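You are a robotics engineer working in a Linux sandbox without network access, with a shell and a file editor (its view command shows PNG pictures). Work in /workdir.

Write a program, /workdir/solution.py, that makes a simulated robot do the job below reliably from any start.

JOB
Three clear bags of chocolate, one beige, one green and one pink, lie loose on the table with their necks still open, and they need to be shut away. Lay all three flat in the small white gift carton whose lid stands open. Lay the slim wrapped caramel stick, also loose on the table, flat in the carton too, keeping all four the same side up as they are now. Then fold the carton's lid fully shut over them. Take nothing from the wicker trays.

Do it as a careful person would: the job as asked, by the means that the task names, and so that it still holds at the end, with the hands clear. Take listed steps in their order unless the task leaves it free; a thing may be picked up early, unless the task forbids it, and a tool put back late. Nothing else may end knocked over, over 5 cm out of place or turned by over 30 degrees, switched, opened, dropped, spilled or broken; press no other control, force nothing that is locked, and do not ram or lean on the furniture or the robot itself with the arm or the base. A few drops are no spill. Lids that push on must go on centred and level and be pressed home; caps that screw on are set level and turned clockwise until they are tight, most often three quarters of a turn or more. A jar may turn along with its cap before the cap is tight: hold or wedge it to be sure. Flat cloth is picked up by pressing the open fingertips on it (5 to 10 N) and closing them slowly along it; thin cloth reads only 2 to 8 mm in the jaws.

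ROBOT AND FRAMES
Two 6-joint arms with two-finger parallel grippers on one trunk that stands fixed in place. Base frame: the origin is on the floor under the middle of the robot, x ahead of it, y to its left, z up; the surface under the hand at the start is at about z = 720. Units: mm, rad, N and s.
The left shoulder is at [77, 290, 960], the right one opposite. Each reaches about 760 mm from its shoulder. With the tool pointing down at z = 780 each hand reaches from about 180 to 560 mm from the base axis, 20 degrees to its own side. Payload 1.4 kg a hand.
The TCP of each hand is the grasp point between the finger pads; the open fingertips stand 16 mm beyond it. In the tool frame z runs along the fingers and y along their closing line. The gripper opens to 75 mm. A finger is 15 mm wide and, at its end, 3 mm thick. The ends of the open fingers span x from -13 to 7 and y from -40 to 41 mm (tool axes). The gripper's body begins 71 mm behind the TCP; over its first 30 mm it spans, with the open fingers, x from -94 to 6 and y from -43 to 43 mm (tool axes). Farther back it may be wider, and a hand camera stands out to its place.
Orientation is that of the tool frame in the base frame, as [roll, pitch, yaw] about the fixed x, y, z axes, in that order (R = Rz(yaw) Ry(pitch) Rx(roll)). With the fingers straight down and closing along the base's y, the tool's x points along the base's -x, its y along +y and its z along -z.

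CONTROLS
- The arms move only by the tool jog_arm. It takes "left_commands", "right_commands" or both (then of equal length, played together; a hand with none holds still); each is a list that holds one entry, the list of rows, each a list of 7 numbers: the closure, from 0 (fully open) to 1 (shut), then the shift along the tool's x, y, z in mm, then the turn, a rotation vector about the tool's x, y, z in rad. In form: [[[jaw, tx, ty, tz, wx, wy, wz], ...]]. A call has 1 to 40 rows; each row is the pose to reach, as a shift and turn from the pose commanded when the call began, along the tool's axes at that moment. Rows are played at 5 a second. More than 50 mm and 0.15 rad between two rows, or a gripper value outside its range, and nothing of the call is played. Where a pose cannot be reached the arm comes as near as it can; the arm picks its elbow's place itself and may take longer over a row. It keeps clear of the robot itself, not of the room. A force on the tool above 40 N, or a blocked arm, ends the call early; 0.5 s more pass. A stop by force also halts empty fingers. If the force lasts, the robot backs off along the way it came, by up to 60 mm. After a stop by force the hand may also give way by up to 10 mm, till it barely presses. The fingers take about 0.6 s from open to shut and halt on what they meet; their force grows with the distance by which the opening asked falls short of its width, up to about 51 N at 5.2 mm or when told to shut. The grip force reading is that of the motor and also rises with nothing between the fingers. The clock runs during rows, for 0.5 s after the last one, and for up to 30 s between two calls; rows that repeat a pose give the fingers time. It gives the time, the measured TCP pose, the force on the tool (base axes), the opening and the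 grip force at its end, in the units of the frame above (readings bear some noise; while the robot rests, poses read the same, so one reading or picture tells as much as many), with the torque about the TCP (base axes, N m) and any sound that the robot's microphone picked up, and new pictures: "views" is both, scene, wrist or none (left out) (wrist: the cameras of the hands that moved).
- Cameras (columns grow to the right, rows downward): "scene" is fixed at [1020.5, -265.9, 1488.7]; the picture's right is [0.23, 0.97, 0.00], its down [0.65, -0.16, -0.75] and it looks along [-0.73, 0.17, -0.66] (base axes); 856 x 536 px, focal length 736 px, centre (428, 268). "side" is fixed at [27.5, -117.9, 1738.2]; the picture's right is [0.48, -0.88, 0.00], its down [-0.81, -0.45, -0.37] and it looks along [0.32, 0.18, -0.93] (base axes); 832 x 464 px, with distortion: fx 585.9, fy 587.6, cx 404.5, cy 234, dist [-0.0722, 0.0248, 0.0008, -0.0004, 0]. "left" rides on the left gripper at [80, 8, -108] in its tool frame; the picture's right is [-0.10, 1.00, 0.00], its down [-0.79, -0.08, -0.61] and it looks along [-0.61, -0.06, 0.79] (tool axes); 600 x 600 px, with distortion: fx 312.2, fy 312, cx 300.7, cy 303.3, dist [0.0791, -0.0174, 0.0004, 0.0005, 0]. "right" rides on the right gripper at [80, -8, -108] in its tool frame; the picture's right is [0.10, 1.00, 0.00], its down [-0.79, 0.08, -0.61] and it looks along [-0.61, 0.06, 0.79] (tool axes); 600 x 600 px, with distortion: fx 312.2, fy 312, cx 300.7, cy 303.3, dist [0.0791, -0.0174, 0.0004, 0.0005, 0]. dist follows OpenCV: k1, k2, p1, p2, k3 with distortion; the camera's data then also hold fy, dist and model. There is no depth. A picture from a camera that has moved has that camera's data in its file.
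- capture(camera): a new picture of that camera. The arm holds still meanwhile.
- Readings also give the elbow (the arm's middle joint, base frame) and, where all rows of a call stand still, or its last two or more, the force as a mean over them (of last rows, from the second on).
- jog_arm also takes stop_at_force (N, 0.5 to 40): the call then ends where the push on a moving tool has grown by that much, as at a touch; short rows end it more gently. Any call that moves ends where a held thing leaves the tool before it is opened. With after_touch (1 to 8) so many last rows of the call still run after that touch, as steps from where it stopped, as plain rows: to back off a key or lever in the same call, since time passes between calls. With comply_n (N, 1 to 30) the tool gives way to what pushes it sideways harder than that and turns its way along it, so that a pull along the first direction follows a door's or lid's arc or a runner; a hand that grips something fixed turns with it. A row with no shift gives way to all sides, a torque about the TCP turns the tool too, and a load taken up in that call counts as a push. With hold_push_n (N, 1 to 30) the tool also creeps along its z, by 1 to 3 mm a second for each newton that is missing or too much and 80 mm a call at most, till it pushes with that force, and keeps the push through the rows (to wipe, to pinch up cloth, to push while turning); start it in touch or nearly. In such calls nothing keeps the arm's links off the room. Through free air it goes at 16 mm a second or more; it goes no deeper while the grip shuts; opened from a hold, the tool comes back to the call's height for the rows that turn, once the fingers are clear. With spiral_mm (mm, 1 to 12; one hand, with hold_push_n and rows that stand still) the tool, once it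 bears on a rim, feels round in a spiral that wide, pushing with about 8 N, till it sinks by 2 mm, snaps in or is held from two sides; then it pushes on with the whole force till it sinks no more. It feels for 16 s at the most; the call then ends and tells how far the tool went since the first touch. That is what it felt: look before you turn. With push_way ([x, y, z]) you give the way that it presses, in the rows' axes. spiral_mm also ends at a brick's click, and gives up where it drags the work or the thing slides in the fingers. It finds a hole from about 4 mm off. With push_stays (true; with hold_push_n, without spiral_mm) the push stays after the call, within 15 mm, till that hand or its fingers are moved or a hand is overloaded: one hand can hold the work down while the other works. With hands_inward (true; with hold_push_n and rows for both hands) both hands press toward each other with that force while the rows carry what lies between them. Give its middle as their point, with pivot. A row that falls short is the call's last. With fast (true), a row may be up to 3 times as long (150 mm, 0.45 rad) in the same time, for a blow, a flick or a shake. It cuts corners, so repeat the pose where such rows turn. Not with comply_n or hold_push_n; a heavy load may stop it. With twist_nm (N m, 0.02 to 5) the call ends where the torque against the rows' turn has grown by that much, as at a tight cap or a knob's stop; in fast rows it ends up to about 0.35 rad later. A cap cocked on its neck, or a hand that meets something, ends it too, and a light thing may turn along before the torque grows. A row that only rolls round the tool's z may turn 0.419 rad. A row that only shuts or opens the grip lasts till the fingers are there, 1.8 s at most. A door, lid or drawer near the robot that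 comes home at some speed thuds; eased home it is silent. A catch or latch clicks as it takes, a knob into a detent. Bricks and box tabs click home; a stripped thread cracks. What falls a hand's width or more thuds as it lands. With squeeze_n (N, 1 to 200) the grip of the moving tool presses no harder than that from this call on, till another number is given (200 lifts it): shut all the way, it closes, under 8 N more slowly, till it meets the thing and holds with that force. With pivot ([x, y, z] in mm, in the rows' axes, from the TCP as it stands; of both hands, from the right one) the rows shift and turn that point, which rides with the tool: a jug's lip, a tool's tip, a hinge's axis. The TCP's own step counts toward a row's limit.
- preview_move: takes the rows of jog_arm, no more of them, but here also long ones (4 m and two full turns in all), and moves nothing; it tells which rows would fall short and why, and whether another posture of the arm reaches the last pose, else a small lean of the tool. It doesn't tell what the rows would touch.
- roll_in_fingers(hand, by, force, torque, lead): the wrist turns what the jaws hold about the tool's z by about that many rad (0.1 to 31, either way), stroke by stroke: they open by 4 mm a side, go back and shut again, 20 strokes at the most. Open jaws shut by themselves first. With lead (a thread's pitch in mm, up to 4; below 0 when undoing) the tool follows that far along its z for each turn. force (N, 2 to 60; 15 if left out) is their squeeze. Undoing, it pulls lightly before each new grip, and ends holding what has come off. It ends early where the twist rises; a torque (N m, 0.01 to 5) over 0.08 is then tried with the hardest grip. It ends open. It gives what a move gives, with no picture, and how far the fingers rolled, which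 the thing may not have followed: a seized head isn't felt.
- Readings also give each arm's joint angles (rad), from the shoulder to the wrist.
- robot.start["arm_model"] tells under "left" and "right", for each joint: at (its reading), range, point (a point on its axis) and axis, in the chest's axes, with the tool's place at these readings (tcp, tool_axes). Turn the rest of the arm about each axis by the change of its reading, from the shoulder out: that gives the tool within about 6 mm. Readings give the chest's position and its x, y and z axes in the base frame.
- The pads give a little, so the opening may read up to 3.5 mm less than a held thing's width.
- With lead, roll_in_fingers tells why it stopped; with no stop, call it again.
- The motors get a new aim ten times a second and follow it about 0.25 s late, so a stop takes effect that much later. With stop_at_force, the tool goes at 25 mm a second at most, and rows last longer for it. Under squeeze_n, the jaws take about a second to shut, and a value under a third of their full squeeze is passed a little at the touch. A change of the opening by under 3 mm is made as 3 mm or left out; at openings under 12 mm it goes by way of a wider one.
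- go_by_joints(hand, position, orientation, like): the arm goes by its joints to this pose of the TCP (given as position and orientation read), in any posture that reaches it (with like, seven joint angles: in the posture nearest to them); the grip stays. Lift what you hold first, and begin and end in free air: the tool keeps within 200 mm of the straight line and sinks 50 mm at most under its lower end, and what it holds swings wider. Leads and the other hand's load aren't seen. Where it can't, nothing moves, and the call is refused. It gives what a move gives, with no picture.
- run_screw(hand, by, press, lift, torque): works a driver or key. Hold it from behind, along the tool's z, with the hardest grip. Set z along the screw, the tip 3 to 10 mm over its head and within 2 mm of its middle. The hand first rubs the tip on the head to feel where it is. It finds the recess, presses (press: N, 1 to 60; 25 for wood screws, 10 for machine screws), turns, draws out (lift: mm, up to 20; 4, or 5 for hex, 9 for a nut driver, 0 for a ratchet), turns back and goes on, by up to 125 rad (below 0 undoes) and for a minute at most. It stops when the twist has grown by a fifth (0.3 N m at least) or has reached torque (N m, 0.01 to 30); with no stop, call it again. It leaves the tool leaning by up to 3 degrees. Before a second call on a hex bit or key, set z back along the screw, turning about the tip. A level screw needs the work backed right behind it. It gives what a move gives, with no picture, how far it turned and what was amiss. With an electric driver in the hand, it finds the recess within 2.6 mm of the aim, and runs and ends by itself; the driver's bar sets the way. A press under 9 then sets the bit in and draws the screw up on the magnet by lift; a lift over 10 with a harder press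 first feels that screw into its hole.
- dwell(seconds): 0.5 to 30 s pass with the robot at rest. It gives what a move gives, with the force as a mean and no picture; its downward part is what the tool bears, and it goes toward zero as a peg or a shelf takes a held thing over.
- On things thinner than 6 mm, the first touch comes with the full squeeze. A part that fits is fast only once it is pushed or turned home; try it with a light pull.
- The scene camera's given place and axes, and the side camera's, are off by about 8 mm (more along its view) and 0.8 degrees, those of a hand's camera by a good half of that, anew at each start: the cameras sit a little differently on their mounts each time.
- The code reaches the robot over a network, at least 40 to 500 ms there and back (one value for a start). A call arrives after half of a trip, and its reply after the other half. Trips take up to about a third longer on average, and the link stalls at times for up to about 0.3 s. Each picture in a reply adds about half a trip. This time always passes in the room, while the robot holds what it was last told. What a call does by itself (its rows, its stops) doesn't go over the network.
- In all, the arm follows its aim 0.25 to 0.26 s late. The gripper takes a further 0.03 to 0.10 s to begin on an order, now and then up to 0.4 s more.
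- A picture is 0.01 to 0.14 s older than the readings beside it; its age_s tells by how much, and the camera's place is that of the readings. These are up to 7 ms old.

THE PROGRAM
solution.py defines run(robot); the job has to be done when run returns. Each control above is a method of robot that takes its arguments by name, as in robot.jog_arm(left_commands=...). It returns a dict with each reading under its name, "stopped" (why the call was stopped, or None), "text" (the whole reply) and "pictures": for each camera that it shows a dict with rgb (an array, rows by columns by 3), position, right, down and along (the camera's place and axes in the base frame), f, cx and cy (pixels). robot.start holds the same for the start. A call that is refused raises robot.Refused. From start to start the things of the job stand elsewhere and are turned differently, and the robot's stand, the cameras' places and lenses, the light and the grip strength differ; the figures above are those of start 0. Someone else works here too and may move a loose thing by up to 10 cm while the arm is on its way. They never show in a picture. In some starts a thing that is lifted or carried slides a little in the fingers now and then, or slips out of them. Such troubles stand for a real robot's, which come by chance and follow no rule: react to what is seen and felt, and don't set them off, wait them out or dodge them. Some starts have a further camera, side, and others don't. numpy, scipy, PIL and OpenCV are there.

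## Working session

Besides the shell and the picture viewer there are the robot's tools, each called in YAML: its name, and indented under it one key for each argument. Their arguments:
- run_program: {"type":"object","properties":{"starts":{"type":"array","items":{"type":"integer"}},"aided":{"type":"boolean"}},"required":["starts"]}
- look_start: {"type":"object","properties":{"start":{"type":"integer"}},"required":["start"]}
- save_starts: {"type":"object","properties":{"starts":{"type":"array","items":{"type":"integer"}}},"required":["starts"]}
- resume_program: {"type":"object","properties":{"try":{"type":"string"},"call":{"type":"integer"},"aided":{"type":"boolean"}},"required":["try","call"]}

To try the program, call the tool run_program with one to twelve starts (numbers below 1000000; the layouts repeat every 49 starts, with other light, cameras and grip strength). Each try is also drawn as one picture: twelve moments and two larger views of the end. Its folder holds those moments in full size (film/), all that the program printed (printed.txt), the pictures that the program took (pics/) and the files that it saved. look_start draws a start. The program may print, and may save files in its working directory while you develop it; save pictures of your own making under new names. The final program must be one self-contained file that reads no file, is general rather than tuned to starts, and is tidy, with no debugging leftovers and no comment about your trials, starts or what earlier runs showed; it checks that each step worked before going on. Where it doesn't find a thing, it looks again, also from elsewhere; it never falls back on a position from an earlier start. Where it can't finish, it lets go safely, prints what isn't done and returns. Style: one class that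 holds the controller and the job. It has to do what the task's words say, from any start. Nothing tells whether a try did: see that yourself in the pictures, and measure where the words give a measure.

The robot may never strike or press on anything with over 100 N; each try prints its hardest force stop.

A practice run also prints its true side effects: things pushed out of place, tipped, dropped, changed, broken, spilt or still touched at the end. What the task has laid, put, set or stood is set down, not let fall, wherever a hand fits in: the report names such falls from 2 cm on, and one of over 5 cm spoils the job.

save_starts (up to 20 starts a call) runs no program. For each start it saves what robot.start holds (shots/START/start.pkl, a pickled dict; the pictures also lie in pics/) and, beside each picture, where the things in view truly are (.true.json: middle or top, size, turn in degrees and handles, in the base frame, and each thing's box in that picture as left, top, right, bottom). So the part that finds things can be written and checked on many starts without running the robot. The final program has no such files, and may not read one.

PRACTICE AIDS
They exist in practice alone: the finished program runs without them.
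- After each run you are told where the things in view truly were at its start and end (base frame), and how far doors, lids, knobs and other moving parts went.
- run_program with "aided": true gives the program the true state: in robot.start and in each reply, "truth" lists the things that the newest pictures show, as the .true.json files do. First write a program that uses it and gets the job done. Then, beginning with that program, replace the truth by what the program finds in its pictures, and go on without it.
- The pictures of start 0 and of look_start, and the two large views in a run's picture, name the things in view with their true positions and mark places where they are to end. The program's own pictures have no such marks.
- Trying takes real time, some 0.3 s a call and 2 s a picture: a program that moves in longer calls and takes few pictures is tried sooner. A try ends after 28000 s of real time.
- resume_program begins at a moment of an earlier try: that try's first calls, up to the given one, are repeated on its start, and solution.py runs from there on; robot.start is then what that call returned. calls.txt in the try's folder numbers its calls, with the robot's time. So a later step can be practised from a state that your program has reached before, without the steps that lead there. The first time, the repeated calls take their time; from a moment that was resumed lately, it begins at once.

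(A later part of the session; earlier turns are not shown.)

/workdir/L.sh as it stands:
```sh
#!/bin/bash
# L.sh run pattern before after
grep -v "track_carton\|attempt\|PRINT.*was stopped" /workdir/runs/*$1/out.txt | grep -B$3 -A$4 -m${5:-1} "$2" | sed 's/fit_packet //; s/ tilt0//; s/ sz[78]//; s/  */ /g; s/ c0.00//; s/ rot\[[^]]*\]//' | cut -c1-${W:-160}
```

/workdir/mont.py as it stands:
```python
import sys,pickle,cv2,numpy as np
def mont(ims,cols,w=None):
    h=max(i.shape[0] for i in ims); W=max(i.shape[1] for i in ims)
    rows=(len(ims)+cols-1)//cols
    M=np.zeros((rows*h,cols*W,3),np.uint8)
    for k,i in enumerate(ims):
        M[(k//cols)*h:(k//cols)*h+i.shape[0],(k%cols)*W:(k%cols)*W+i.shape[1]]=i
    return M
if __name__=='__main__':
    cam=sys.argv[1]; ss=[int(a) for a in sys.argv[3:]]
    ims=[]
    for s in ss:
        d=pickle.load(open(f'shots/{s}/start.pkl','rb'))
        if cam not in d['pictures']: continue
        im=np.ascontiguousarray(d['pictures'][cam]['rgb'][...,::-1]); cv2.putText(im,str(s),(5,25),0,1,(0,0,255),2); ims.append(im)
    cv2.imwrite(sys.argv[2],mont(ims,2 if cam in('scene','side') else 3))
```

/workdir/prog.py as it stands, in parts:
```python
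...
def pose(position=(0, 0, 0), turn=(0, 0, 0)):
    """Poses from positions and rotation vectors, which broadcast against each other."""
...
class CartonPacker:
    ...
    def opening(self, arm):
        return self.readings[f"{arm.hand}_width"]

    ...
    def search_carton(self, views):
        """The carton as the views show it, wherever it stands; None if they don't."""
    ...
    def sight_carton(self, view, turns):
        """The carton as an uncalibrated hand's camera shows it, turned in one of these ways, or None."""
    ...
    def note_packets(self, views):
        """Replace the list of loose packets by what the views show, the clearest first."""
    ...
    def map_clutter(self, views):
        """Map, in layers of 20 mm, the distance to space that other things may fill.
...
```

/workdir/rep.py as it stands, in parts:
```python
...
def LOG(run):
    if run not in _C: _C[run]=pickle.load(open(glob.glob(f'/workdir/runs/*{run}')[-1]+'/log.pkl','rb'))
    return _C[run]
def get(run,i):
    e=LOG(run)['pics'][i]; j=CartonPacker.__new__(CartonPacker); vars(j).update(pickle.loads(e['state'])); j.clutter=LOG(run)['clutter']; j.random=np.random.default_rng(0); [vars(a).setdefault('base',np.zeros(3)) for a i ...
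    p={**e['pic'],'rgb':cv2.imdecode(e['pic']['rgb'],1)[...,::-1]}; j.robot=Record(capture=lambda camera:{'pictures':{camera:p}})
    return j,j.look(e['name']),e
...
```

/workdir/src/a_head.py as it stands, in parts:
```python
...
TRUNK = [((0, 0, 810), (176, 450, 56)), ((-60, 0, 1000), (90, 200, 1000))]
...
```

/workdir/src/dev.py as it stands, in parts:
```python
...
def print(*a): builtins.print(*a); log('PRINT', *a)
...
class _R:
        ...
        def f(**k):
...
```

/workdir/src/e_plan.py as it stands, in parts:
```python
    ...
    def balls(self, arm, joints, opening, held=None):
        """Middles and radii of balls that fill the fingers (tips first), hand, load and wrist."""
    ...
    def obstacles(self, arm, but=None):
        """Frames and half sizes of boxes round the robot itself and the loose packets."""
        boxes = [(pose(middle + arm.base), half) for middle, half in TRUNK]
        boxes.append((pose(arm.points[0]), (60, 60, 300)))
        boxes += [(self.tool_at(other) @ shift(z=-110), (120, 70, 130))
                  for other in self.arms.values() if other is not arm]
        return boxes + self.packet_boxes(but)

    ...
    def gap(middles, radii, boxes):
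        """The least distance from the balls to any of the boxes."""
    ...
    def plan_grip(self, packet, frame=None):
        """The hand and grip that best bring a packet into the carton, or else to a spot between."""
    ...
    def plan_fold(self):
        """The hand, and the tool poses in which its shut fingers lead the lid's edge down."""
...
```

```bash
cd /workdir && rm -rf runs/*/pics; cat src/d_see.py; cat rep.py
```

```text
    # ------------------------------------------------------------------ pictures

    def look(self, name):
        """A new picture, with its camera and with soft maps of what its pixels show."""
        picture = self.robot.capture(camera=name)["pictures"][name]
        view = Record(name=name, hand=name in HANDS, ridges=None, packets=None,
                      f=np.array([picture["f"], picture.get("fy", picture["f"])]),
                      centre=np.array([picture["cx"], picture["cy"]]) - 0.5,
                      dist=picture.get("dist", np.zeros(5)), rgb=blur(picture["rgb"], 0.7))
        view.hidden = np.zeros(view.rgb.shape[:2], np.float32)
        if view.hand:
            arm = self.arms[name]
            view.joints, view.camera = self.joints(arm), self.tool_at(arm) @ arm.mount
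            view.hidden[int(project(view, np.array([6, 0, -55]), arm.mount)[1]):] = 1
            for side in (1, -1):
                finger = (FINGER_OUTLINE + [0, self.opening(arm) / 2, 0]) * [1, side, 1]
                cover(view.hidden, project(view, finger, arm.mount))
        else:
            view.camera = self.nudges[name] @ self.camera_pose(picture)
        red, green, blue = np.moveaxis(np.log(view.rgb + 12), 2, 0)
        yellow, warm, light = (red + green) / 2 - blue, red - green, view.rgb.max(2)
        wood = (yellow > 0.45) & (warm > 0) & (warm < 0.6 * yellow) & (light > 90)
        tone, warmth, view.light = ([np.median(m[wood]) for m in (yellow, warm, light)]
                                    if wood.sum() > 2000 else (0.85, 0.22, 200))
        view.pale = 1 - yellow / tone
        view.rosy = warm - warmth * yellow / tone
        lit = ramp(light / view.light, 0.3, 0.45)
        bleached = ramp(view.pale, 0.36, 0.54)
        tinted = np.maximum(ramp(view.pale, 0.93, 0.85), ramp(abs(view.rosy), 0.06, 0.12))
        view.wood = lit * (1 - bleached) * ramp(abs(view.rosy), 0.2, 0.12)
        view.film = lit * bleached * tinted
        view.white = lit * bleached * (1 - tinted)
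        view.dark = np.float32(light < 0.22 * view.light)
        view.hidden = np.maximum(cv2.dilate(view.hidden, np.ones((5, 5))), cv2.erode(view.dark, np.ones((9, 9))))
        return view

    def tour(self, arm, postures, count):
        """Pictures from the first of the postures and then from others, as unlike as can be."""
        traits = np.c_[postures, (self.tool_at(arm, postures) @ arm.mount)[:, :3, 3] / 80]
        novelty = np.full(len(postures), np.inf)
        for _ in range(count):
            i = novelty.argmax()
            novelty = np.minimum(novelty, norm(traits - traits[i], axis=1))
            self.travel(arm, postures[i])
            yield self.look(arm.hand)

    @staticmethod
    def camera_pose(picture):
        return from_axes(picture["position"], [picture[axis] for axis in ("right", "down", "along")])

    @staticmethod
    def fingertips(arm, views):
        """Pixels of the open fingers' tips: the topmost patches that stay dark in all the views."""
        dark = ramp(np.max([view.rgb.max(2) / view.light for view in views], 0), 0.65, 0.4)
        tips = []
        for corner in np.round(project(views[0], SEEN_TIPS, arm.given_mount)).astype(int) - 35:
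            patch = dark[corner[1]:, corner[0]:][:80, :70]
            rows = patch.sum(1, keepdims=True) + 1e-6
            patch = patch * np.clip((60 - rows.cumsum(0)) / rows + 1, 0, 1) + 1e-9
            tips.append(corner + (patch * np.indices(patch.shape)).sum((1, 2))[::-1] / patch.sum())
        return np.array(tips)

    # ------------------------------------------------------------------ seeing the carton

    @staticmethod
    def ridge_maps(view):
        """Soft maps of the picture's edges, one for each of eight directions."""
        if view.ridges is None:
            shade = np.dstack([np.log(view.rgb.mean(2) + 12), 0.9 * view.pale])
            gx, gy = (cv2.Sobel(shade, -1, i, 1 - i, scale=1 / 8) for i in (1, 0))
            maps = []
            for angle in np.arange(8) * np.pi / 8:
                c, s = float(np.cos(angle)), float(np.sin(angle))
                across = norm(c * gx + s * gy, axis=2) - 1.5 * norm(c * gy - s * gx, axis=2)
                edge = ramp(across, 0.005, 0.06) * (1 - view.hidden)
                maps.append(np.pad(blur(edge, 3 if view.hand else 2), 1))
            view.ridges = np.array(maps)
        return view.ridges

    def align_carton(self, view, frame, lids, reach, swing, plane=np.eye(4)):
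        """The lid angle and the carton's frame, shifted in a plane, that best meet the picture's edges."""
        ridges = self.ridge_maps(view)
        offsets = np.stack(grid(span(reach, 3), span(reach, 3)), -1) @ plane[:3, :2].T
        likely, best = 1 - 0.04 * (norm(offsets, axis=1) / reach) ** 2, (-1, frame, lids[0])
        for yaw, lid in product(span(swing, 3 * DEG), lids):
            turned = frame @ spin("z", yaw)
            points, along = carton_edges((inv(turned) @ view.camera)[:3, 3], lid)
            way = project(view, carry(turned, points + along)) - project(view, carry(turned, points))
            layer = np.round(np.arctan2(-way[:, 0], way[:, 1]) * 8 / np.pi).astype(int) % 8
            pixels = project(view, carry(turned, points) + offsets[:, None]) + 1.5
            column = np.clip(pixels[..., 0], 0, ridges.shape[2] - 1).astype(int)
            row = np.clip(pixels[..., 1], 0, ridges.shape[1] - 1).astype(int)
            score = ridges[layer, row, column].sum(1) / np.sqrt(len(points)) * likely
            if score.max() > best[0]:
                best = (score.max(), pose(offsets[score.argmax()]) @ turned, lid)
        return best[1:]

    @staticmethod
    def nearest_edges(view, points, ahead, width):
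        """For model edge points: the picture's edge nearby, its normal, weight and visibility."""
        pixels = project(view, points)
        way = project(view, ahead) - pixels
        way /= norm(way, axis=1, keepdims=True) + 1e-9
        normal, steps = way[:, ::-1] * [1, -1], span(width + 1, 0.25)
        lines = pixels[:, None] + steps[:, None] * normal[:, None]
        colour = np.mean([sample(view.rgb, lines + i * way[:, None]) for i in range(-2, 3)], 0)
        shade = colour @ [[1 / 3, 0.75], [1 / 3, 0.75], [1 / 3, -1.5]]
        slope = norm(shade[:, 4:] - shade[:, :-4], axis=2) / (colour.mean((1, 2))[:, None] + 20)
        clear = sample(view.hidden, lines[:, abs(steps) < 3], 1.0).max(1) < 0.01
        steps = steps[2:-2]
        peak = (slope * np.exp(-0.25 * (steps / width) ** 2)).argmax(1)
        weight = ramp(slope[np.arange(len(peak)), peak], 0.01, 0.05)
        weight *= clear & (abs(steps[peak]) < width)
        return pixels + steps[peak, None] * normal, normal, weight, clear

    def fit_carton(self, view, frame, lid, doubt=1.0, hinge=1e-4):
        """Refine the carton's frame and lid angle; doubt scales how far it may leave the table."""
        play = np.array([1e3, 1e3, doubt, 0.003 * doubt, 0.003 * doubt, 10, hinge])
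        state = np.zeros(7)
        for width in (9, 6, 4, 3, 2) if view.hand else (5, 3, 2, 2):
            now, angle = frame @ pose(state[:3], state[3:6]), lid + state[6]
            points, along = carton_edges((inv(now) @ view.camera)[:3, 3], angle)
            target, normal, weight, clear = self.nearest_edges(
                view, carry(now, points), carry(now, points + along), width)
            swing = np.cross([0, 1, 0], points - [HALF_WIDTH, 0, RIM])
            swing[points[:, 2] < RIM + 1e-3] = 0

            def misfit(x):
                placed = carry(frame @ pose(x[:3], x[3:6]), points + swing * (lid + x[6] - angle))
                across = ((project(view, placed) - target) * normal).sum(1)
                return np.r_[weight * np.arctan(across * 3 / width) * width / 3, x / play]

            found = least_squares(misfit, state, x_scale=[1, 1, 1] + [0.005] * 4, max_nfev=15)
            state = found.x
        met = (weight > 0.3) & (abs(found.fun[:-7]) < 0.75 * weight)
        return Record(frame=frame @ pose(state[:3], state[3:6]), lid=lid + state[6], met=met.sum(),
                      share=met.sum() / max(clear.sum(), 1),
                      spread=np.linalg.pinv(found.jac.T @ found.jac, hermitian=True)[:6, :6])

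    @staticmethod
    def carton_guesses(view, lid):
        """Frames at which a view shows a pale patch of the carton's outline, best first."""
        x, y, yaw = grid(np.arange(200, 700, 14), np.arange(-350, 420, 14), np.arange(24) * 15 * DEG)
        frames, faces = on_table(x, y, yaw), carton_faces(lid)
        corners = np.array([faces[4], faces[4] + [0, 0, RIM - 2], faces[5]])
        points = np.vstack([*corners, *(corners + np.roll(corners, 1, 1)) / 2])
        vote = blur((view.white + 0.5 * view.film - view.wood) * (1 - view.hidden), 3)

        def likeness(part):
            pixels = project(view, carry(part, points))
            middle = pixels.mean(1, keepdims=True)
            return sum(weight * sample(vote, middle + scale * (pixels - middle)).mean(1)
                       for scale, weight in ((0.4, 1), (0.85, 1), (1.25, -1)))

        score, guesses = np.concatenate([likeness(part) for part in np.array_split(frames, 8)]), []
        for _ in range(12):
            i = score.argmax()
            guesses.append(frames[i])
            score[(apart(frames, frames[i]) < 50) & (abs(wrap(yaw - yaw[i])) < 35 * DEG)] = -9
        return guesses

    def match_carton(self, views, frame, lids, reach=12, swing=3.5 * DEG):
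        """Each view's fit of the carton near a frame; of several lid angles, the best is refined."""
        hinge = 2 * DEG if len(lids) > 1 else 1e-4
        return [self.fit_carton(view, *self.align_carton(view, frame, lids, reach, swing), 3, hinge)
                for view in views]

    def search_carton(self, views):
        """The carton as the views show it, wherever it stands; None if they don't."""
        lid, fits = self.carton.lid if self.carton else LID_OPEN, []
        for guesses in zip(*(self.carton_guesses(view, lid) for view in views)):
            for view, guess in zip(views, guesses):
                fits += self.match_carton([view], guess, [lid], 40, 21.5 * DEG)
                fits += self.match_carton([view], levelled(fits[-1].frame) @ spin("z", np.pi), [lid], 24)
            if any(fit.met > 100 and fit.share > 0.88 for fit in fits):
                break
        if self.carton and not self.best_fit(fits, 0.85):
            for near in (self.carton, self.best_fit(fits, 0) or self.carton):
                fits += self.match_carton(views, near.frame, np.arange(60, 151, 4) * DEG, 24, 9.5 * DEG)
        return self.best_fit(fits, 0.6)

    @staticmethod
    def best_fit(fits, share):
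        """The best of the fits that meet at least this share of the edges in sight, or None."""
        return max((fit for fit in fits if fit.share > share and fit.met > 25),
                   key=lambda fit: fit.met * fit.share ** 2, default=None)

    def track_carton(self, views):
        """Bring the carton's place up to date; if it was moved, search with every camera."""
        fit = self.best_fit(self.match_carton(views, self.carton.frame, [self.carton.lid]), 0.7)
        if not fit or apart(fit.frame, self.carton.frame) > 8:
            fit = self.search_carton([self.look(name) for name in (*self.nudges, *HANDS)])
        if not fit:
            raise RuntimeError("the carton is not to be seen")
        self.carton = Record(frame=levelled(fit.frame), lid=fit.lid)

    def sight_carton(self, view, turns):
        """The carton as an uncalibrated hand's camera shows it, turned in one of these ways, or None."""
        fits = []
        for turn, depth in product(turns, span(30, 10)):
            guess = pose(depth * view.camera[:3, 2]) @ self.carton.frame @ spin("z", turn)
            aligned = self.align_carton(view, guess, [self.carton.lid], 66, 12.5 * DEG, view.camera)
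            fits.append(self.fit_carton(view, *aligned, doubt=30))
        return self.best_fit(fits, 0.8)

    def register(self, view, reach):
        """Set a view's camera right by where it shows the carton. Gives the correction, or None."""
        fit = self.best_fit(self.match_carton([view], self.carton.frame, [self.carton.lid], reach), 0.7)
        if not fit:
            return None
        nudge = self.carton.frame @ inv(fit.frame)
        view.camera = nudge @ view.camera
        return nudge

    # ------------------------------------------------------------------ seeing the packets

    def top_view(self, view, frame, half_x, half_y, step=1):
        """Pixels of a grid on a frame's plane (rows along x), and which of them are out of sight."""
        x, y = np.meshgrid(span(half_x, step), span(half_y, step), indexing="ij")
        points = carry(frame, np.dstack([x, y, 0 * x]))
        pixels, into = project(view, points), inv(self.carton.frame)
        free = unobstructed(carry(into, points[1::3, 1::3]), (into @ view.camera)[:3, 3], self.carton.lid)
        behind = cv2.dilate(cv2.resize(np.float32(~free), x.shape[::-1]), np.ones((5, 5)))
        hidden = np.maximum(view.hidden, cv2.dilate(view.dark, np.ones((5, 5))))
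        return pixels, np.maximum(sample(hidden, pixels, 1.0), behind)

    def in_carton(self, frame):
        return (abs((inv(self.carton.frame) @ frame)[:2, 3]) < [HALF_WIDTH, HALF_LENGTH]).all()

    def spot_packets(self, view):
        """Everything on the table that a view shows to be a bag or a stick."""
        step = 3
        pixels, hidden = self.top_view(view, shift(*AREA_MIDDLE, TABLE + 4), *AREA, step)
        wood, film, white = (sample(m, pixels) * (1 - hidden)
                             for m in (view.wood, view.film, view.white))
        other = 1 - wood - film - white - hidden
        within = film + 0.2 * white - wood - other
        around = wood + 0.5 * (white + hidden) - 0.5 * (other + film)
        x, y = np.meshgrid(span(81, step), span(81, step), indexing="ij")
        yaws, found = np.arange(20) * np.pi / 20, []
        for shape in (BAG, STICK):
            scores = []
            for yaw in yaws:
                beyond = np.maximum(abs(x * np.cos(yaw) + y * np.sin(yaw)) - shape.film[0],
                                    abs(y * np.cos(yaw) - x * np.sin(yaw)) - shape.film[1])
                core, ring = beyond < -1, (beyond > 3) & (beyond < 12)
                scores.append(cv2.filter2D(within, -1, core / core.sum())
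                              + cv2.filter2D(around, -1, ring / ring.sum()))
            score, turn = np.max(scores, 0), np.argmax(scores, 0)
            for _ in range(6):
                i, j = np.unravel_index(score.argmax(), score.shape)
                if score[i, j] < 1.15:
                    break
                place = AREA_MIDDLE + (np.array([i, j]) - np.array(score.shape) // 2) * step
                packet = self.fit_packet(view, shape, on_table(*place, yaws[turn[i, j]]))
                packet.score = packet.outline + packet.sweet + score[i, j] - 1
                found.append(packet)
                cv2.circle(score, (int(j), int(i)), 14, 0, -1)
        return found

    def fit_packet(self, view, shape, frame, reach=12, swing=9 * DEG, film=1.0, rosy=None):
        """Refine a packet's frame, within its plane, on the edges of its film and its sweet.

        With the sweet's colour given as rosy, that very packet is meant, and that way round.
        """
        half_x, half_y = (int(half) + reach + 10 for half in shape.film)
        window = np.s_[half_x - reach:half_x + reach + 1, half_y - reach:half_y + reach + 1]
        shade = np.dstack([np.log(view.rgb.mean(2) + 12), 1.5 * view.rosy, 0.7 * view.pale])
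        eye = (inv(frame) @ view.camera)[:3, 3]

        def border(maps, middle, size):
            """Mean of four edge maps (-x, +x, -y, +y) along a rectangle's sides, for each shift."""
            total = 0
            for edge, (axis, sign) in zip(maps, product((0, 1), (-1, 1))):
                length = 2 * int(size[1 - axis] - 2) + 1
                line = cv2.blur(edge.astype(np.float32), (1, length) if axis else (length, 1))
                at = middle + sign * size[axis] * np.eye(2)[axis]
                moved = cv2.warpAffine(line, np.array([[1, 0, -at[1]], [0, 1, -at[0]]]),
                                       line.shape[::-1])
                total = total + moved[window] * (0.3 if axis else 0.2)
            return total

        def slopes(image):
            return [cv2.Sobel(image, -1, i, 1 - i, scale=1 / 8) for i in (0, 1)]

        best = Record(total=-1)
        for yaw in span(swing, max(swing / 15, 1.5 * DEG)):
            turned = frame @ spin("z", yaw)
            pixels, hidden = self.top_view(view, turned @ shift(z=3), half_x, half_y)
            rise = slopes(sample(np.minimum(view.pale, 0.8), pixels))
            outline = border([np.tanh(np.maximum(sign * g, 0) / 0.09) * (1 - hidden)
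                              for g in rise for sign in (1, -1)], 0, shape.film)
            pixels, hidden = self.top_view(view, turned @ shift(z=shape.thick - 1), half_x, half_y)
            gx, gy = (norm(g, axis=2) for g in slopes(sample(shade, pixels)))
            ends, sides = (np.tanh(np.maximum(a - b, 0) / 0.05) * (1 - hidden)
                           for a, b in ((gx, gy), (gy, gx)))
            alike = 0 * hidden if rosy is None else ramp(abs(sample(view.rosy, pixels) - rosy), 0.14, 0.05)
            alike = cv2.blur(alike, (2 * int(shape.sweet[1]) + 1, 2 * int(shape.sweet[0]) + 1))
            for way in (1, -1) if rosy is None else (1,):
                # The sweet's outline takes in those of its sides that face the camera.
                top = np.outer([-1, 1], shape.sweet) + [way * shape.sweet_at, 0]
                corners = np.vstack([top, top + (eye[:2] - top) * (shape.thick - 3) / eye[2]])
                size = np.ptp(corners, axis=0) / 2
                sweet = border([ends, ends, sides, sides], corners.min(0) + size, size)
                colour = np.roll(alike, -way * shape.sweet_at, 0)[window]
                total = blur(film * outline + sweet + 0.6 * colour, 0.8)
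                i, j = np.unravel_index(total.argmax(), total.shape)
                if total[i, j] > best.total:
                    at = turned @ shift(i - reach, j - reach) @ spin("z", (way < 0) * np.pi)
                    best = Record(frame=at, shape=shape, total=total[i, j],
                                  outline=outline[i, j], sweet=sweet[i, j], colour=colour[i, j])
        top = best.frame @ shift(shape.sweet_at, 0, shape.thick - 1)
        pixels = self.top_view(view, top, shape.sweet[0] - 3, shape.sweet[1] - 2)[0]
        best.rosy = np.median(sample(view.rosy, pixels)) if rosy is None else rosy
        return best

    def fit_stray(self, view):
        """The best match for the stray packet near where it was left, at any height and slope."""
        def best(frames, reach, swing):
            return max((self.fit_packet(view, self.stray.shape, frame, reach, swing, 0.3, self.stray.rosy)
                        for frame in frames), key=lambda fit: fit.total)

        points, along = carton_edges((inv(self.carton.frame) @ view.camera)[:3, 3], self.carton.lid)
        dashes = project(view, carry(self.carton.frame, np.stack([points - 4 * along, points + 4 * along], 1)))
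        cv2.polylines(view.hidden, np.int32(np.round(dashes)), False, 1, 7)
        rough = best(shift(z=np.arange(0, 40, 12)) @ levelled(self.stray.frame), 90, 60 * DEG).frame
        height, nod = grid(np.arange(0, 41, 4), np.arange(-2, 3) * 12 * DEG)
        ray = (view.camera - rough)[:3, 3]
        frames = pose(np.outer(TABLE + height - rough[2, 3], ray / ray[2])) @ rough @ spin("y", nod)
        return best(frames[height >= 45 * abs(nod)], 10, 5 * DEG)

    def note_packets(self, views):
        """Replace the list of loose packets by what the views show, the clearest first."""
        self.loose = []
        for view in views:
            view.packets = view.packets or self.spot_packets(view)
        for packet in sorted((p for view in views for p in view.packets), key=lambda p: -p.score):
            offsets = [abs((inv(other.frame) @ packet.frame)[:2, 3]) for other in self.loose]
            near = min(apart(packet.frame, pose(arm.points[0])) for arm in self.arms.values()) < 720
            if (packet.score > 1.25 and near and not self.in_carton(packet.frame)
                    and not any((offset < [85, 34]).all() for offset in offsets)):
                self.loose.append(packet)

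    def map_clutter(self, views):
        """Map, in layers of 20 mm, the distance to space that other things may fill.

        That is where no view sees the table, save on the robot's side of the table's near edge.
        """
        x, y = np.meshgrid(span(AREA[0], 10), span(AREA[1], 10), indexing="ij")
        spots = np.dstack([x, y, 0 * x]) + [*AREA_MIDDLE, TABLE]
        points, bare, covered = spots + np.arange(14)[:, None, None, None] * [0, 0, 20], 0, 0
        for view in views:
            wood = view.wood * (1 - view.hidden) * ramp(abs(view.rosy), 0.14, 0.09)
            wood = cv2.dilate(cv2.erode(blur(wood, 1.5), np.ones((9, 9))), np.ones((7, 7)))
            pixels = project(view, points)
            bare = bare + (sample(wood, pixels) > 0.8)
            covered = covered + (sample(wood + view.hidden, pixels[0], 1.0) < 0.5)
        table = bare[0] > 0.3 * covered
        known = [(p.frame, (*p.shape.film, 1)) for p in self.loose if p.score > 1.5]
        known.append((self.carton.frame @ shift(30), (HALF_WIDTH + 40, HALF_LENGTH + 10, 1)))
        other = ~table & (self.gap(spots[..., None, :], 25, known) > 0)
        height = 20.0 * (bare == 0).sum(0) * other
        height[(bare[:3] > 0).all(0) | (bare[1:4] > 0).all(0)] = 0
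        corners = cv2.approxPolyDP(cv2.convexHull(np.float32(spots[table][:, :2])), 20, True)[:, 0]
        outward = (np.roll(corners, -1, 0) - corners)[:, ::-1] * [1, -1]
        edge = outward[:, 0].argmin()
        near = (spots[..., :2] - corners[edge]) @ outward[edge] > -45 * norm(outward[edge])
        layers = [other | near] + [(height > 20 * level) & ~near for level in range(1, 15)]
        self.clutter = 10 * np.array([cv2.distanceTransform(np.uint8(~layer), cv2.DIST_L2, 5).clip(0, 99)
                                      - cv2.distanceTransform(np.uint8(layer), cv2.DIST_L2, 5) for layer in layers])
import sys,pickle,glob,time,os
from mont import mont
exec(open('/workdir/prog.py').read())
np.set_printoptions(precision=2,suppress=True,linewidth=190)
cv2.setNumThreads(1)
_C={}
def LOG(run):
    if run not in _C: _C[run]=pickle.load(open(glob.glob(f'/workdir/runs/*{run}')[-1]+'/log.pkl','rb'))
    return _C[run]
def get(run,i):
    e=LOG(run)['pics'][i]; j=CartonPacker.__new__(CartonPacker); vars(j).update(pickle.loads(e['state'])); j.clutter=LOG(run)['clutter']; j.random=np.random.default_rng(0); [vars(a).setdefault('base',np.zeros(3)) for a in j.arms.values()]
    p={**e['pic'],'rgb':cv2.imdecode(e['pic']['rgb'],1)[...,::-1]}; j.robot=Record(capture=lambda camera:{'pictures':{camera:p}})
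    return j,j.look(e['name']),e
def draw(j,v,carton=None,packets=()):
    im=np.ascontiguousarray(v.rgb[...,::-1]).astype(np.uint8); c=carton or j.carton
    if c:
        pts,_=carton_edges((inv(c.frame)@v.camera)[:3,3],c.lid)
        for u in project(v,carry(c.frame,pts)): cv2.circle(im,tuple(np.round(u*8).astype(int).tolist()),10,(0,0,255),-1,shift=3)
    for p in packets:
        for m,h,z in((0,p.shape.film,4),(p.shape.sweet_at,p.shape.sweet,p.shape.thick-1)):
            cv2.polylines(im,[np.round(8*project(v,carry(p.frame,np.array([[m+a*h[0],b*h[1],z] for a,b in((1,1),(1,-1),(-1,-1),(-1,1))])))).astype(np.int32)],True,(255,0,0),1,shift=3)
    return im
if __name__=='__main__':
    ims=[]
    for a in sys.argv[1:]:
        if '_' in a: run=a; continue
        j,v,e=get(run,int(a)); arm=j.arms.get(v.name)
        im=draw(j,v,None,j.loose+([Record(shape=arm.held.shape,frame=j.tool_at(arm)@arm.held.frame)] if arm and arm.held else []))
        im=im[:450] if v.hand else im; k=min(480/im.shape[1],360/im.shape[0]); im=cv2.resize(im,None,fx=k,fy=k,interpolation=cv2.INTER_AREA)
        cv2.putText(im,f"{a} {e['why']}",(4,16),0,.55,(255,0,0),2); ims.append(im)
    cv2.imwrite('/workdir/v/a.png',mont(ims,min(3,len(ims))))
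```

```bash
cd /workdir && export OMP_NUM_THREADS=1 OPENBLAS_NUM_THREADS=1 && cat > t23.py <<'E'
from rep import *
import tracemalloc,resource
run='015_start9'
L=LOG(run)['pics']
print([ (i,e['name'],e['why']) for i,e in enumerate(L[:20])])
def M(n,f):
    tracemalloc.start(); t=time.time(); r=f(); print(n,'peak MB',tracemalloc.get_traced_memory()[1]>>20,'kept',tracemalloc.get_traced_memory()[0]>>20,f'{time.time()-t:.1f}s','rss',resource.getrusage(0).ru_maxrss>>10); tracemalloc.stop(); return r
j,v,e=M('look',lambda:get(run,0))
M('search',lambda:j.search_carton([v]))
j,v,e=get(run,3); M('sight',lambda:j.sight_carton(v,(0,)))
i=[i for i,e in enumerate(L) if e['why']=='survey'][0]
j,v,e=get(run,i); M('note',lambda:j.note_packets([v]))
M('grip',lambda:[j.plan_grip(p) for p in j.loose])
M('fold',lambda:j.plan_fold())
M('clut',lambda:j.map_clutter([v]))
E
python3 t23.py; W=150 ./L.sh 015_start9 Setback 7 2; W=150 ./L.sh 015_start18 Setback 7 2
```

```text
[(0, 'scene', 'prepare'), (1, 'side', 'prepare'), (2, 'left', 'calibrate'), (3, 'left', 'calibrate'), (4, 'left', 'calibrate'), (5, 'left', 'calibrate'), (6, 'left', 'calibrate'), (7, 'right', 'calibrate'), (8, 'right', 'calibrate'), (9, 'right', 'calibrate'), (10, 'right', 'calibrate'), (11, 'right', 'calibrate'), (12, 'scene', 'prepare'), (13, 'side', 'prepare'), (14, 'scene', 'survey'), (15, 'side', 'survey'), (16, 'left', 'survey'), (17, 'right', 'survey'), (18, 'left', 'refind'), (19, 'left', 'refind')]
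look peak MB 40 kept 18 0.0s rss 146
search peak MB 47 kept 14 0.8s rss 189
sight peak MB 63 kept 11 2.8s rss 199
note peak MB 31 kept 0 1.3s rss 199
grip peak MB 97 kept 2 3.7s rss 266
fold peak MB 77 kept 3 0.6s rss 266
clut peak MB 17 kept 0 0.0s rss 266
[109] plan_grip 1.9 left p30 s20 l0 a5 w75 
[111] p36 refind o0.48 s0.68 r0.06 t1.13 moved[ -9.8 -10.3 0. ]/-4.5 ERR almond [-8.9 -9.3 0. ]/-2.5
[111] plan_grip 2.2 left p45 s20 l0 a-12 w75 
[113] p37 refind o0.34 s0.43 r0.06 t0.74 moved[-13.9 -2.4 0. ]/1.5 ERR almond [-22.9 -11. 0. ]/-1.0
[114] TEXT None ["left hand out of reach, approached as far as the arm can: row 2 (row 2: the arm would meet the robot's body; short by 12.0 mm and 0.
[115] TEXT None ["left hand out of reach, approached as far as the arm can: row 2 (row 2: the arm would meet the robot's body; short by 5.0 mm and 0.0
[116] TEXT None ["left hand out of reach, approached as far as the arm can: row 2 (row 2: the arm would meet the robot's body; short by 6.0 mm and 0.0
[116] PRINT Setback: the left hand stays short of its aim.
[124] note_packets p41 bag 2.22 [ 240. -106.] | car 2.08 [616. 172.]
[124] plan_grip 1.9 left p30 s20 l0 a5 w75 
[38] p18 refind o0.52 s0.83 r0.19 t1.27 moved[-4.1 -1.9 0. ]/-1.5 ERR strawberry [ 1.9 -0.4 0. ]/-1.5
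[38] plan_grip 0.0 left p15 s0 l0 a-12 w70 
[41] p19 refind o0.46 s0.69 r0.21 t1.11 moved[-7. -0.8 0. ]/-1.5 ERR strawberry [-5.1 -1.1 0. ]/-3.0
[45] TEXT None ["left hand out of reach, approached as far as the arm can: row 2 (row 2: the arm would meet the robot's body; short by 4.0 mm and 0.0 
[46] TEXT None ["left hand out of reach, approached as far as the arm can: row 1 (row 1: the arm would meet the robot's body; short by 3.0 mm and 0.0 
[47] lower h5.1 d[-1.7 1. ] F[0.1, 0.7, -2.8]
[48] set_jaw w0.0
[48] PRINT Setback: the left hand has missed the bag.
[56] note_packets p23 bag 2.40 [270. 196.] | bag 2.20 [ 243. -142.] | bag 2.19 [ 216. -237.] | car 2.13 [423. 86.] | car 1.30 [770. 353.]
[56] plan_grip 0.1 left p0 s0 l0 a-12 w70 
```

```bash
cd /workdir && export OMP_NUM_THREADS=1 OPENBLAS_NUM_THREADS=1 && grep -l "out of reach" runs/01[2-5]*/out.txt; grep -h "out of reach" runs/015*/out.txt | cut -c1-330; cat > t24.py <<'E'
from rep import *
import re
for run in sys.argv[1:]:
    txt=open(f'runs/{run}/out.txt').read()
    ns=[int(m) for m in re.findall(r'^\[(\d+)\]   TEXT.*out of reach',txt,re.M)]
    L=LOG(run)
    for m in L['moves']:
        if m['n']+1 in ns:
            i=max(k for k,e in enumerate(L['pics']) if e['call']<=m['n']); j,v,e=get(run,i); a=j.arms[m['hand']]
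            for nm,q in (('goal',m['W'][-1]),('got',m['got'])):
                b=Record(**vars(a)); b.offset=0*a.offset; b.sag=0*a.sag; b.base=0*a.base
                mid,r=j.balls(b,q,j.opening(a)); out=[]
                for box in [(pose(x),h) for x,h in TRUNK]+[(pose(a.points[0]),(60,60,300))]:
                    g=[j.gap(mid[k:k+1],r[k:k+1],[box]) for k in range(len(r))]; k=np.argmin(g); out.append(f'{g[k]:.0f} ball{k} {mid[k].round()}')
                mid2,r=j.balls(a,q,j.opening(a))
                print(run,m['n']+1,m['why'],nm,q,'READ',out,'TRUE',j.gap(mid2,r,j.obstacles(a)[:3]).round())
E
python3 t24.py 015_start9 015_start18; python3 rep.py 015_start9 36 37 015_start18 19
```

```text
runs/015_start18/out.txt
runs/015_start9/out.txt
[45]   TEXT None ["left hand out of reach, approached as far as the arm can: row 2 (row 2: the arm would meet the robot's body; short by 4.0 mm and 0.0 rad)"]
[46]   TEXT None ["left hand out of reach, approached as far as the arm can: row 1 (row 1: the arm would meet the robot's body; short by 3.0 mm and 0.0 rad)"]
[114]   TEXT None ["left hand out of reach, approached as far as the arm can: row 2 (row 2: the arm would meet the robot's body; short by 12.0 mm and 0.035 rad)"]
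[115]   TEXT None ["left hand out of reach, approached as far as the arm can: row 2 (row 2: the arm would meet the robot's body; short by 5.0 mm and 0.017 rad)"]
[116]   TEXT None ["left hand out of reach, approached as far as the arm can: row 2 (row 2: the arm would meet the robot's body; short by 6.0 mm and 0.017 rad)"]
[129]   TEXT None ["left hand out of reach, approached as far as the arm can: row 2 (row 2: the arm would meet the robot's body; short by 6.0 mm and 0.017 rad)"]
[130]   TEXT None ["left hand out of reach, approached as far as the arm can: row 1 (row 1: the arm would meet the robot's body; short by 3.0 mm and 0.0 rad)"]
[131]   TEXT None ["left hand out of reach, approached as far as the arm can: row 1 (row 1: the arm would meet the robot's body; short by 4.0 mm and 0.0 rad)"]
[132]   TEXT None ["left hand out of reach, approached as far as the arm can: row 4 (row 4: the arm would meet the robot's body; short by 4.0 mm and 0.0 rad)"]
015_start9 114 slide goal [ 1.03  0.77  1.83  0.13  0.86 -0.95] READ ['-4 ball21 [ 186. -105.  851.]', '142 ball21 [ 186. -105.  851.]', '213 ball34 [ 230.   19. 1024.]'] TRUE 3.0
015_start9 114 slide got [ 1.    0.75  1.81  0.2   0.84 -1.  ] READ ['4 ball21 [194. -98. 859.]', '150 ball21 [194. -98. 859.]', '213 ball34 [ 237.   22. 1031.]'] TRUE 10.0
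015_start9 115 slide goal [ 1.03  0.77  1.83  0.13  0.86 -0.95] READ ['-4 ball21 [ 186. -105.  851.]', '142 ball21 [ 186. -105.  851.]', '213 ball34 [ 230.   19. 1024.]'] TRUE 3.0
015_start9 115 slide got [ 1.    0.75  1.81  0.2   0.84 -1.  ] READ ['4 ball21 [194. -98. 859.]', '150 ball21 [194. -98. 859.]', '213 ball34 [ 237.   22. 1031.]'] TRUE 10.0
015_start9 116 slide goal [ 1.03  0.77  1.83  0.13  0.86 -0.95] READ ['-4 ball21 [ 186. -105.  851.]', '142 ball21 [ 186. -105.  851.]', '213 ball34 [ 230.   19. 1024.]'] TRUE 3.0
015_start9 116 slide got [ 1.    0.75  1.81  0.2   0.84 -1.  ] READ ['4 ball21 [194. -98. 859.]', '150 ball21 [194. -98. 859.]', '213 ball34 [ 237.   22. 1031.]'] TRUE 10.0
015_start9 129 slide goal [ 1.08  0.76  1.73  0.31  1.15 -0.81] READ ['0 ball21 [ 190. -122.  848.]', '146 ball21 [ 190. -122.  848.]', '225 ball34 [ 221.    2. 1040.]'] TRUE 8.0
015_start9 129 slide got [ 1.07  0.75  1.73  0.34  1.15 -0.83] READ ['3 ball21 [ 193. -118.  853.]', '149 ball21 [ 193. -118.  853.]', '223 ball34 [ 224.    4. 1044.]'] TRUE 11.0
015_start9 130 slide goal [ 1.08  0.76  1.73  0.31  1.15 -0.81] READ ['0 ball21 [ 190. -122.  848.]', '146 ball21 [ 190. -122.  848.]', '225 ball34 [ 221.    2. 1040.]'] TRUE 8.0
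015_start9 130 slide got [ 1.07  0.75  1.73  0.34  1.15 -0.83] READ ['3 ball21 [ 193. -118.  853.]', '149 ball21 [ 193. -118.  853.]', '223 ball34 [ 224.    4. 1044.]'] TRUE 11.0
015_start9 131 slide goal [ 1.08  0.76  1.73  0.31  1.15 -0.81] READ ['0 ball21 [ 190. -122.  848.]', '146 ball21 [ 190. -122.  848.]', '225 ball34 [ 221.    2. 1040.]'] TRUE 8.0
015_start9 131 slide got [ 1.07  0.75  1.73  0.34  1.15 -0.83] READ ['3 ball21 [ 193. -118.  853.]', '149 ball21 [ 193. -118.  853.]', '223 ball34 [ 224.    4. 1044.]'] TRUE 11.0
015_start9 132 lower goal [ 1.08  0.8   1.74  0.27  1.15 -0.81] READ ['0 ball21 [ 190. -122.  834.]', '146 ball21 [ 190. -122.  834.]', '227 ball34 [ 222.    0. 1028.]'] TRUE 8.0
015_start9 132 lower got [ 1.07  0.77  1.73  0.32  1.15 -0.83] READ ['4 ball21 [ 194. -119.  844.]', '150 ball21 [ 194. -119.  844.]', '225 ball34 [ 224.    3. 1037.]'] TRUE 11.0
015_start18 45 lower goal [ 0.54  0.42  2.47  0.37  1.33 -1.85] READ ['7 ball21 [197. 172. 816.]', '153 ball21 [197. 172. 816.]', '88 ball21 [197. 172. 816.]'] TRUE 13.0
015_start18 45 lower got [ 0.55  0.4   2.46  0.41  1.33 -1.85] READ ['6 ball21 [196. 172. 822.]', '152 ball21 [196. 172. 822.]', '87 ball21 [196. 172. 822.]'] TRUE 13.0
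015_start18 46 lower goal [ 0.54  0.43  2.47  0.35  1.33 -1.85] READ ['7 ball21 [197. 172. 812.]', '153 ball21 [197. 172. 812.]', '88 ball21 [197. 172. 812.]'] TRUE 13.0
015_start18 46 lower got [ 0.55  0.4   2.46  0.41  1.33 -1.85] READ ['6 ball21 [196. 172. 822.]', '152 ball21 [196. 172. 822.]', '87 ball21 [196. 172. 822.]'] TRUE 13.0
```

View /workdir/v/a.png

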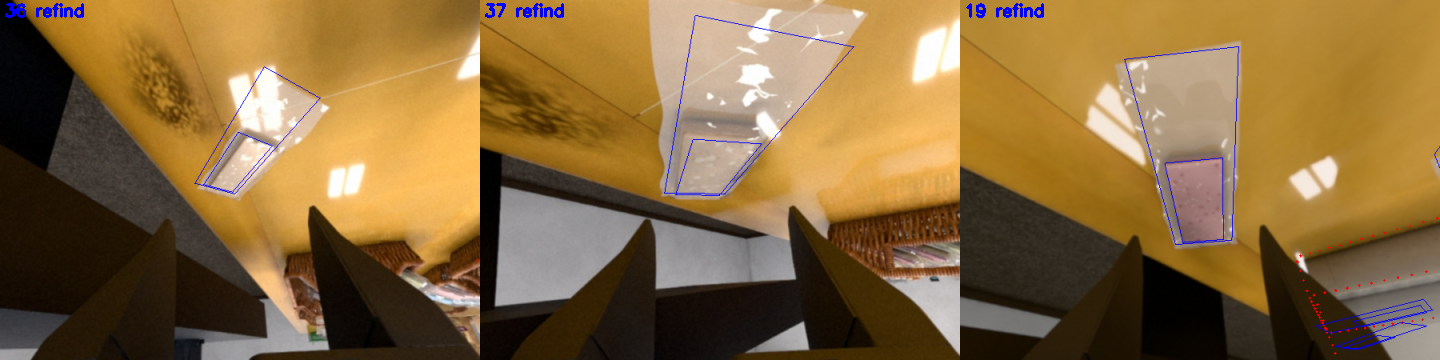

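```bash
cd /workdir && export OMP_NUM_THREADS=1 OPENBLAS_NUM_THREADS=1 && for s in 9 6 18 2 22 10; do echo "== $s"; grep -A2 "calibrate" runs/015_start$s/out.txt | cut -c1-110; grep -E "refind|lower|Setback" runs/015_start$s/out.txt | sed -E 's/.*refind.*t([0-9.]+) moved.*ERR [a-z]+ (\[[^]]*\]).*/R\1\2/; s/.*lower (h[-0-9.]+).*/\1/; s/.*Setback.*/SB/' | tr -s ' ' | tr '\n' ' '; echo; done; W=150 ./L.sh 015_start2 Setback 4 14
```

```text
== 9
[30] calibrate n10 miss[2.6 1.4 2.1 0.6 2.  2.6 2.8 1.8 1.8 2.6] ERR [-4.2 -0.4  0. ]/0.6
    off[-0.5 -0.2  0.1 -1.9  1.6  0.6] sag[0.5 0.4 5.5 3.9] m[-0.9 -1.1  7. ]
    off[-0.8 -0.2  0.  -1.  -0.2 -0.4] sag[0.5 0.4 4.8 3.5] m[ 0.6 -0.6  0.7]
R1.23[ 1.4 -1.4 0. ] R1.21[ 1.4 -1.4 0. ] h0.4 h1.1 R1.25[0.9 3.7 0. ] R1.23[-2.1 4.6 0. ] h1.4 h0.6 R1.13[-8.9 -9.3 0. ] R0.74[-22.9 -11. 0. ] SB R1.12[ -7. -10.4 0. ] R0.88[-15. -11.2 0. ] h15.3 SB R1.12[4.6 0.4 0. ] R0.88[ 1.6 -0.6 0. ] h3.2 h1.0 R1.37[-1.2 3.7 1. ] R1.29[-1.3 6.7 1. ] h0.3 h1.3 h3.6 
== 6
[31] calibrate n10 miss[1.5 1.7 1.6 0.7 0.9 1.6 3.5 1.6 1.  2.4] ERR [-1.9 -0.1  0. ]/0.7
    off[-0.4 -0.7  0.1 -3.6 -0.6  3.7] sag[0.4 0.4 4.3 0.7] m[ 3.3 -2.6 -8.5]
    off[-0.6 -0.   0.   0.8 -1.6 -0.7] sag[0.6 0.4 4.4 3.3] m[ 6.7 -1.5 -2.8]
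R1.28[ 0.5 -0.8 0. ] R1.25[-0.5 -0.7 0. ] h1.8 h2.5 R1.44[-4.6 -4.1 0. ] R1.33[-3.7 -0.1 0. ] h-0.9 h0.7 R1.36[ 2.9 -0.4 0. ] R1.28[1.9 2.6 0. ] h-0.7 h1.2 R1.39[0.7 0.5 1. ] R1.37[1.7 1.5 1. ] h2.8 h2.6 h4.5 
== 18
[30] calibrate n10 miss[1.4 0.9 0.6 0.7 1.5 2.8 0.6 0.9 1.3 1.8] ERR [-2.2  1.6  0. ]/-0.5
    off[-0.3 -0.1 -0.  -2.9 -0.6  1.2] sag[0.4 0.4 6.2 7.7] m[ 0.3 -8.5 -0.7]
    off[-0.1 -0.3  0.1  1.8  1.1  1.2] sag[0.5 0.4 5.1 4.6] m[-3.8 -2.8 -3.3]
R1.27[ 1.9 -0.4 0. ] R1.11[-5.1 -1.1 0. ] h5.1 SB R1.32[1. 1.6 0. ] R1.13[-0. 1.6 0. ] h0.5 h1.4 R1.35[-1.7 3.5 0. ] R1.23[-0.7 3.5 0. ] h6.1 h4.5 R1.42[-1. 0.2 0. ] R1.38[-4. 1.2 0. ] h-0.8 h0.9 h0.3 R1.03[ 3. -1.9 0. ] R0.93[ 3. -1.9 0. ] h3.9 h2.4 R1.21[-4. 2.2 1. ] R1.33[-2.1 1.1 1. ] h0.2 h-0.2 h2.7 
== 2
[32] calibrate n10 miss[0.6 1.6 0.7 1.5 1.4 3.3 2.2 1.5 1.8 3.6] ERR [-0.6  2.9  0. ]/-0.5
    off[-0.3 -0.2  0.1 -4.5  0.1 -2.4] sag[0.5 0.4 3.6 5.1] m[ 4.   0.6 -3. ]
    off[-0.3 -0.4  0.1 -1.   1.   1.7] sag[0.6 0.4 3.8 2.1] m[ 3.4 -2.5  4.7]
R1.37[-0.2 1.5 0. ] R1.18[-0.2 1.5 0. ] h1.8 h1.3 R1.42[-1.6 0.1 0. ] R1.26[-1.6 -0.9 0. ] h0.8 h0.7 R1.18[-1.7 -1.2 0. ] R1.03[-0.7 -0.1 0. ] h2.1 SB R1.21[-1.1 -1.2 0. ] R1.01[-2.2 -2.2 0. ] h-0.9 h-0.3 R1.01[ 1.4 -2.1 1. ] h4.6 R0.94[-7.5 -1.1 1. ] R1.12[-3.7 -5.3 1. ] h2.7 h1.0 h0.8 
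== 22
[28] calibrate n10 miss[1.8 2.3 2.6 2.4 0.9 1.9 2.3 1.2 1.5 2. ] ERR [-2.5 -0.   0. ]/0.2
    off[-0.5 -0.1  0.1  1.9  1.6 -4. ] sag[0.5 0.4 6.5 2.5] m[ 5.  -7.9 -0.8]
    off[-0.5 -0.3 -0.   1.  -0.1  1.3] sag[0.4 0.4 4.8 5.3] m[-0.8 -2.1  2.3]
R1.30[-1. -0.3 0. ] R1.22[-2. 0.7 0. ] h-1.9 h-0.8 R1.28[ 0.1 -1.3 0. ] R1.29[-0.9 -1.3 0. ] h0.1 h0.8 R0.86[22.1 4.9 0. ] R0.39[ 28. -109.9 0. ] SB R0.98[2.8 6. 0. ] R0.73[4.7 7.1 0. ] h4.4 h-1.1 R1.26[-7.3 0.4 1. ] R1.19[-11.3 0.4 1. ] h-1.4 h-1.5 h-1.1 
== 10
[29] calibrate n10 miss[1.4 1.  1.1 1.  1.9 1.3 0.8 1.3 1.3 0.8] ERR [-0.7 -0.9  0. ]/0.3
    off[-0.3  0.   0.2  0.4  0.4  1.4] sag[0.6 0.4 5.2 4.5] m[-1.1  2.6  3.9]
    off[-0.4 -0.1  0.1  1.5 -1.4  4.3] sag[0.5 0.4 5.3 5.8] m[-2.2 -0.8  2.3]
R1.21[ 3.8 -0.4 0. ] R1.02[3.7 1.6 0. ] h1.6 h5.0 R1.11[ 5.1 -2.8 0. ] R1.00[ 4. -1.8 0. ] h3.0 h0.9 R0.99[ 0.8 -3.5 0. ] R0.87[ 0.8 -3.5 0. ] h7.3 h1.5 R1.36[-2.6 3.4 1. ] R1.36[-3.6 3.3 1. ] h-0.4 h-2.4 h1.7 
```

```bash
cd /workdir && cat L.sh; grep -B5 -A16 "Setback" runs/015_start2/out.txt | cut -c1-150; echo; grep -B6 -A12 "Setback" runs/015_start22/out.txt | cut -c1-150; python3 rep.py 015_start22 36 37 42 43
```

```text
#!/bin/bash
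# L.sh run pattern before after
grep -v "track_carton\|attempt\|PRINT.*was stopped" /workdir/runs/*$1/out.txt | grep -B$3 -A$4 -m${5:-1} "$2" | sed 's/fit_packet //; s/ tilt0//; s/ sz[78]//; s/  */ /g; s/ c0.00//; s/ rot\[[^]]*\]//' | cut -c1-${W:-160}
[112] fit_packet p36 refind o0.61 s0.63 r0.05 c0.00 t1.18 moved[-3. -2.  0.]/-0.0 ERR almond [-1.7 -1.2  0. ]/-0.5 sz8 tilt0
[112] plan_grip 1.9 right p23 s0 l4 a5 w70 
[115] fit_packet p37 refind o0.51 s0.63 r0.06 c0.00 t1.03 moved[1. 1. 0.]/1.5 ERR almond [-0.7 -0.1  0. ]/1.0 sz8 tilt0
[122] lower h2.1 d[-0.2 -1.1] rot[ 0.3 -0.  -0.3] F[-1.9, -0.6, 0.2]
[123]   TEXT stopped in row 7 (right hand): the held thing left the tool; the commanded pose is now the measured one ['stopped in row 7 (right hand): 
[123] PRINT Setback: the right arm was stopped: stopped in row 7 (right hand): the held thing left the tool; the commanded pose is now the measured on
[131] track_carton [461.2  37.  720. ]/-100.5 lid121.0 ERR [-1.1  6.1  0. ]/-0.5
[131] note_packets p41 bag 2.12 [ 504. -141.] | car 2.07 [668. 143.]
[131] plan_grip 2.8 right p0 s0 l0 a5 w70 
[133] fit_packet p42 refind o0.61 s0.70 r0.06 c0.00 t1.21 moved[-2.9 -2.1  0. ]/1.5 ERR almond [-1.1 -1.2  0. ]/0.5 sz8 tilt0
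[133] plan_grip 3.0 right p0 s0 l0 a5 w70 
[136] fit_packet p43 refind o0.58 s0.49 r0.06 c0.00 t1.01 moved[-1. -1.  0.]/-1.5 ERR almond [-2.2 -2.2  0. ]/-1.0 sz8 tilt0
[144] lower h-0.9 d[-0.3 -0.7] rot[0.  0.3 0. ] F[1.4, 0.0, -1.3]
[145] set_jaw w41.5
[147] fit_packet p44 pick o0.63 s0.58 r0.06 c1.00 t1.69 moved[1. 0. 0.]/0.0 ERR almond [ 0.2 -2.5  0.7]/-0.0 sz8 tilt1
[150] fit_packet p45 lay o0.07 s0.67 r0.06 c1.00 t1.22 moved[ 0. -0.  0.]/0.0 ERR almond [-4.6 -1.2  3.8]/-0.2 sz8 tilt1
[150] fit_carton p45 right met61 share0.85 lid121.0 ERR [-0.5  3.6  2.4]/-0.4
[161] lower h-0.3 d[1.5 0.8] rot[0.2 0.2 0.1] F[-4.8, -5.6, 2.0]
[165] fit_packet p46 lay o0.00 s0.83 r0.06 c1.00 t1.36 moved[ 2.  -0.1  0. ]/-1.5 ERR almond [-0.9 -0.5  0. ]/-0.9 sz8 tilt0
[165] count_in True [-5.8 -2.7 21. ]/-107.4 carton ERR [-0.3  2.7  0. ]/-0.4
[165] attempt pack True clock450.0 real1158 cpu113
[170] track_carton [461.   37.2 720. ]/-100.5 lid121.0 ERR [-1.   4.9  0. ]/-0.5

[105] note_packets p35 bag 2.21 [ 224. -174.] | car 2.11 [669. 161.] | bag 1.32 [750. 292.]
[105] plan_grip 4.0 left p45 s0 l-4 a-28 w56 
[107] fit_packet p36 refind o0.44 s0.46 r0.03 c0.00 t0.86 moved[17.6  6.6  0. ]/-4.5 ERR almond [22.1  4.9  0. ]/-4.0 sz8 tilt0
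[107] plan_grip 3.1 left p45 s-30 l0 a-28 w75 
[107] plan_nudge none
[109] fit_packet p37 refind o0.04 s0.36 r-0.05 c0.00 t0.39 moved[ 17. -22.   0.]/7.5 ERR almond [  28.  -109.9    0. ]/-1.5 sz8 tilt0
[109] PRINT Setback: the bag is not where it was seen.
[116] track_carton [413.5  65.  720. ]/177.3 lid121.0 ERR [-2.4 -0.1  0. ]/0.3
[116] note_packets p41 bag 2.42 [ 312. -199.] | car 2.16 [668. 162.] | bag 1.31 [750. 291.]
[116] plan_grip 0.7 left p38 s0 l0 a-12 w70 
[118] fit_packet p42 refind o0.33 s0.71 r0.03 c0.00 t0.98 moved[-0.1  5.   0. ]/1.5 ERR almond [2.8 6.  0. ]/1.5 sz8 tilt0
[118] plan_grip 0.7 left p38 s0 l0 a-12 w70 
[121] fit_packet p43 refind o0.40 s0.38 r0.02 c0.00 t0.73 moved[2.  1.1 0. ]/1.5 ERR almond [4.7 7.1 0. ]/3.0 sz8 tilt0
[122] slide miss[-0.5  1.5 -2.2]
[128] lower h4.4 d[-0.4 -0.6] rot[ 0.2 -0.1  0. ] F[-3.5, 5.6, 1.4]
[129] set_jaw w43.2
[131] fit_packet p44 pick o0.34 s0.51 r0.02 c1.00 t1.40 moved[-10.   1.   0.]/0.0 ERR almond [-5.3  7.5  7.5]/-0.0 sz8 tilt1
[133] fit_packet p45 lay o0.09 s0.52 r0.02 c1.00 t1.08 moved[-3. -1.  0.]/0.0 ERR matcha [ 4.7 -0.9 50.2]/-179.7 sz8 tilt0
[133] fit_carton p45 left met59 share0.84 lid121.0 ERR [-4.2 -1.8 -1.6]/0.4
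```

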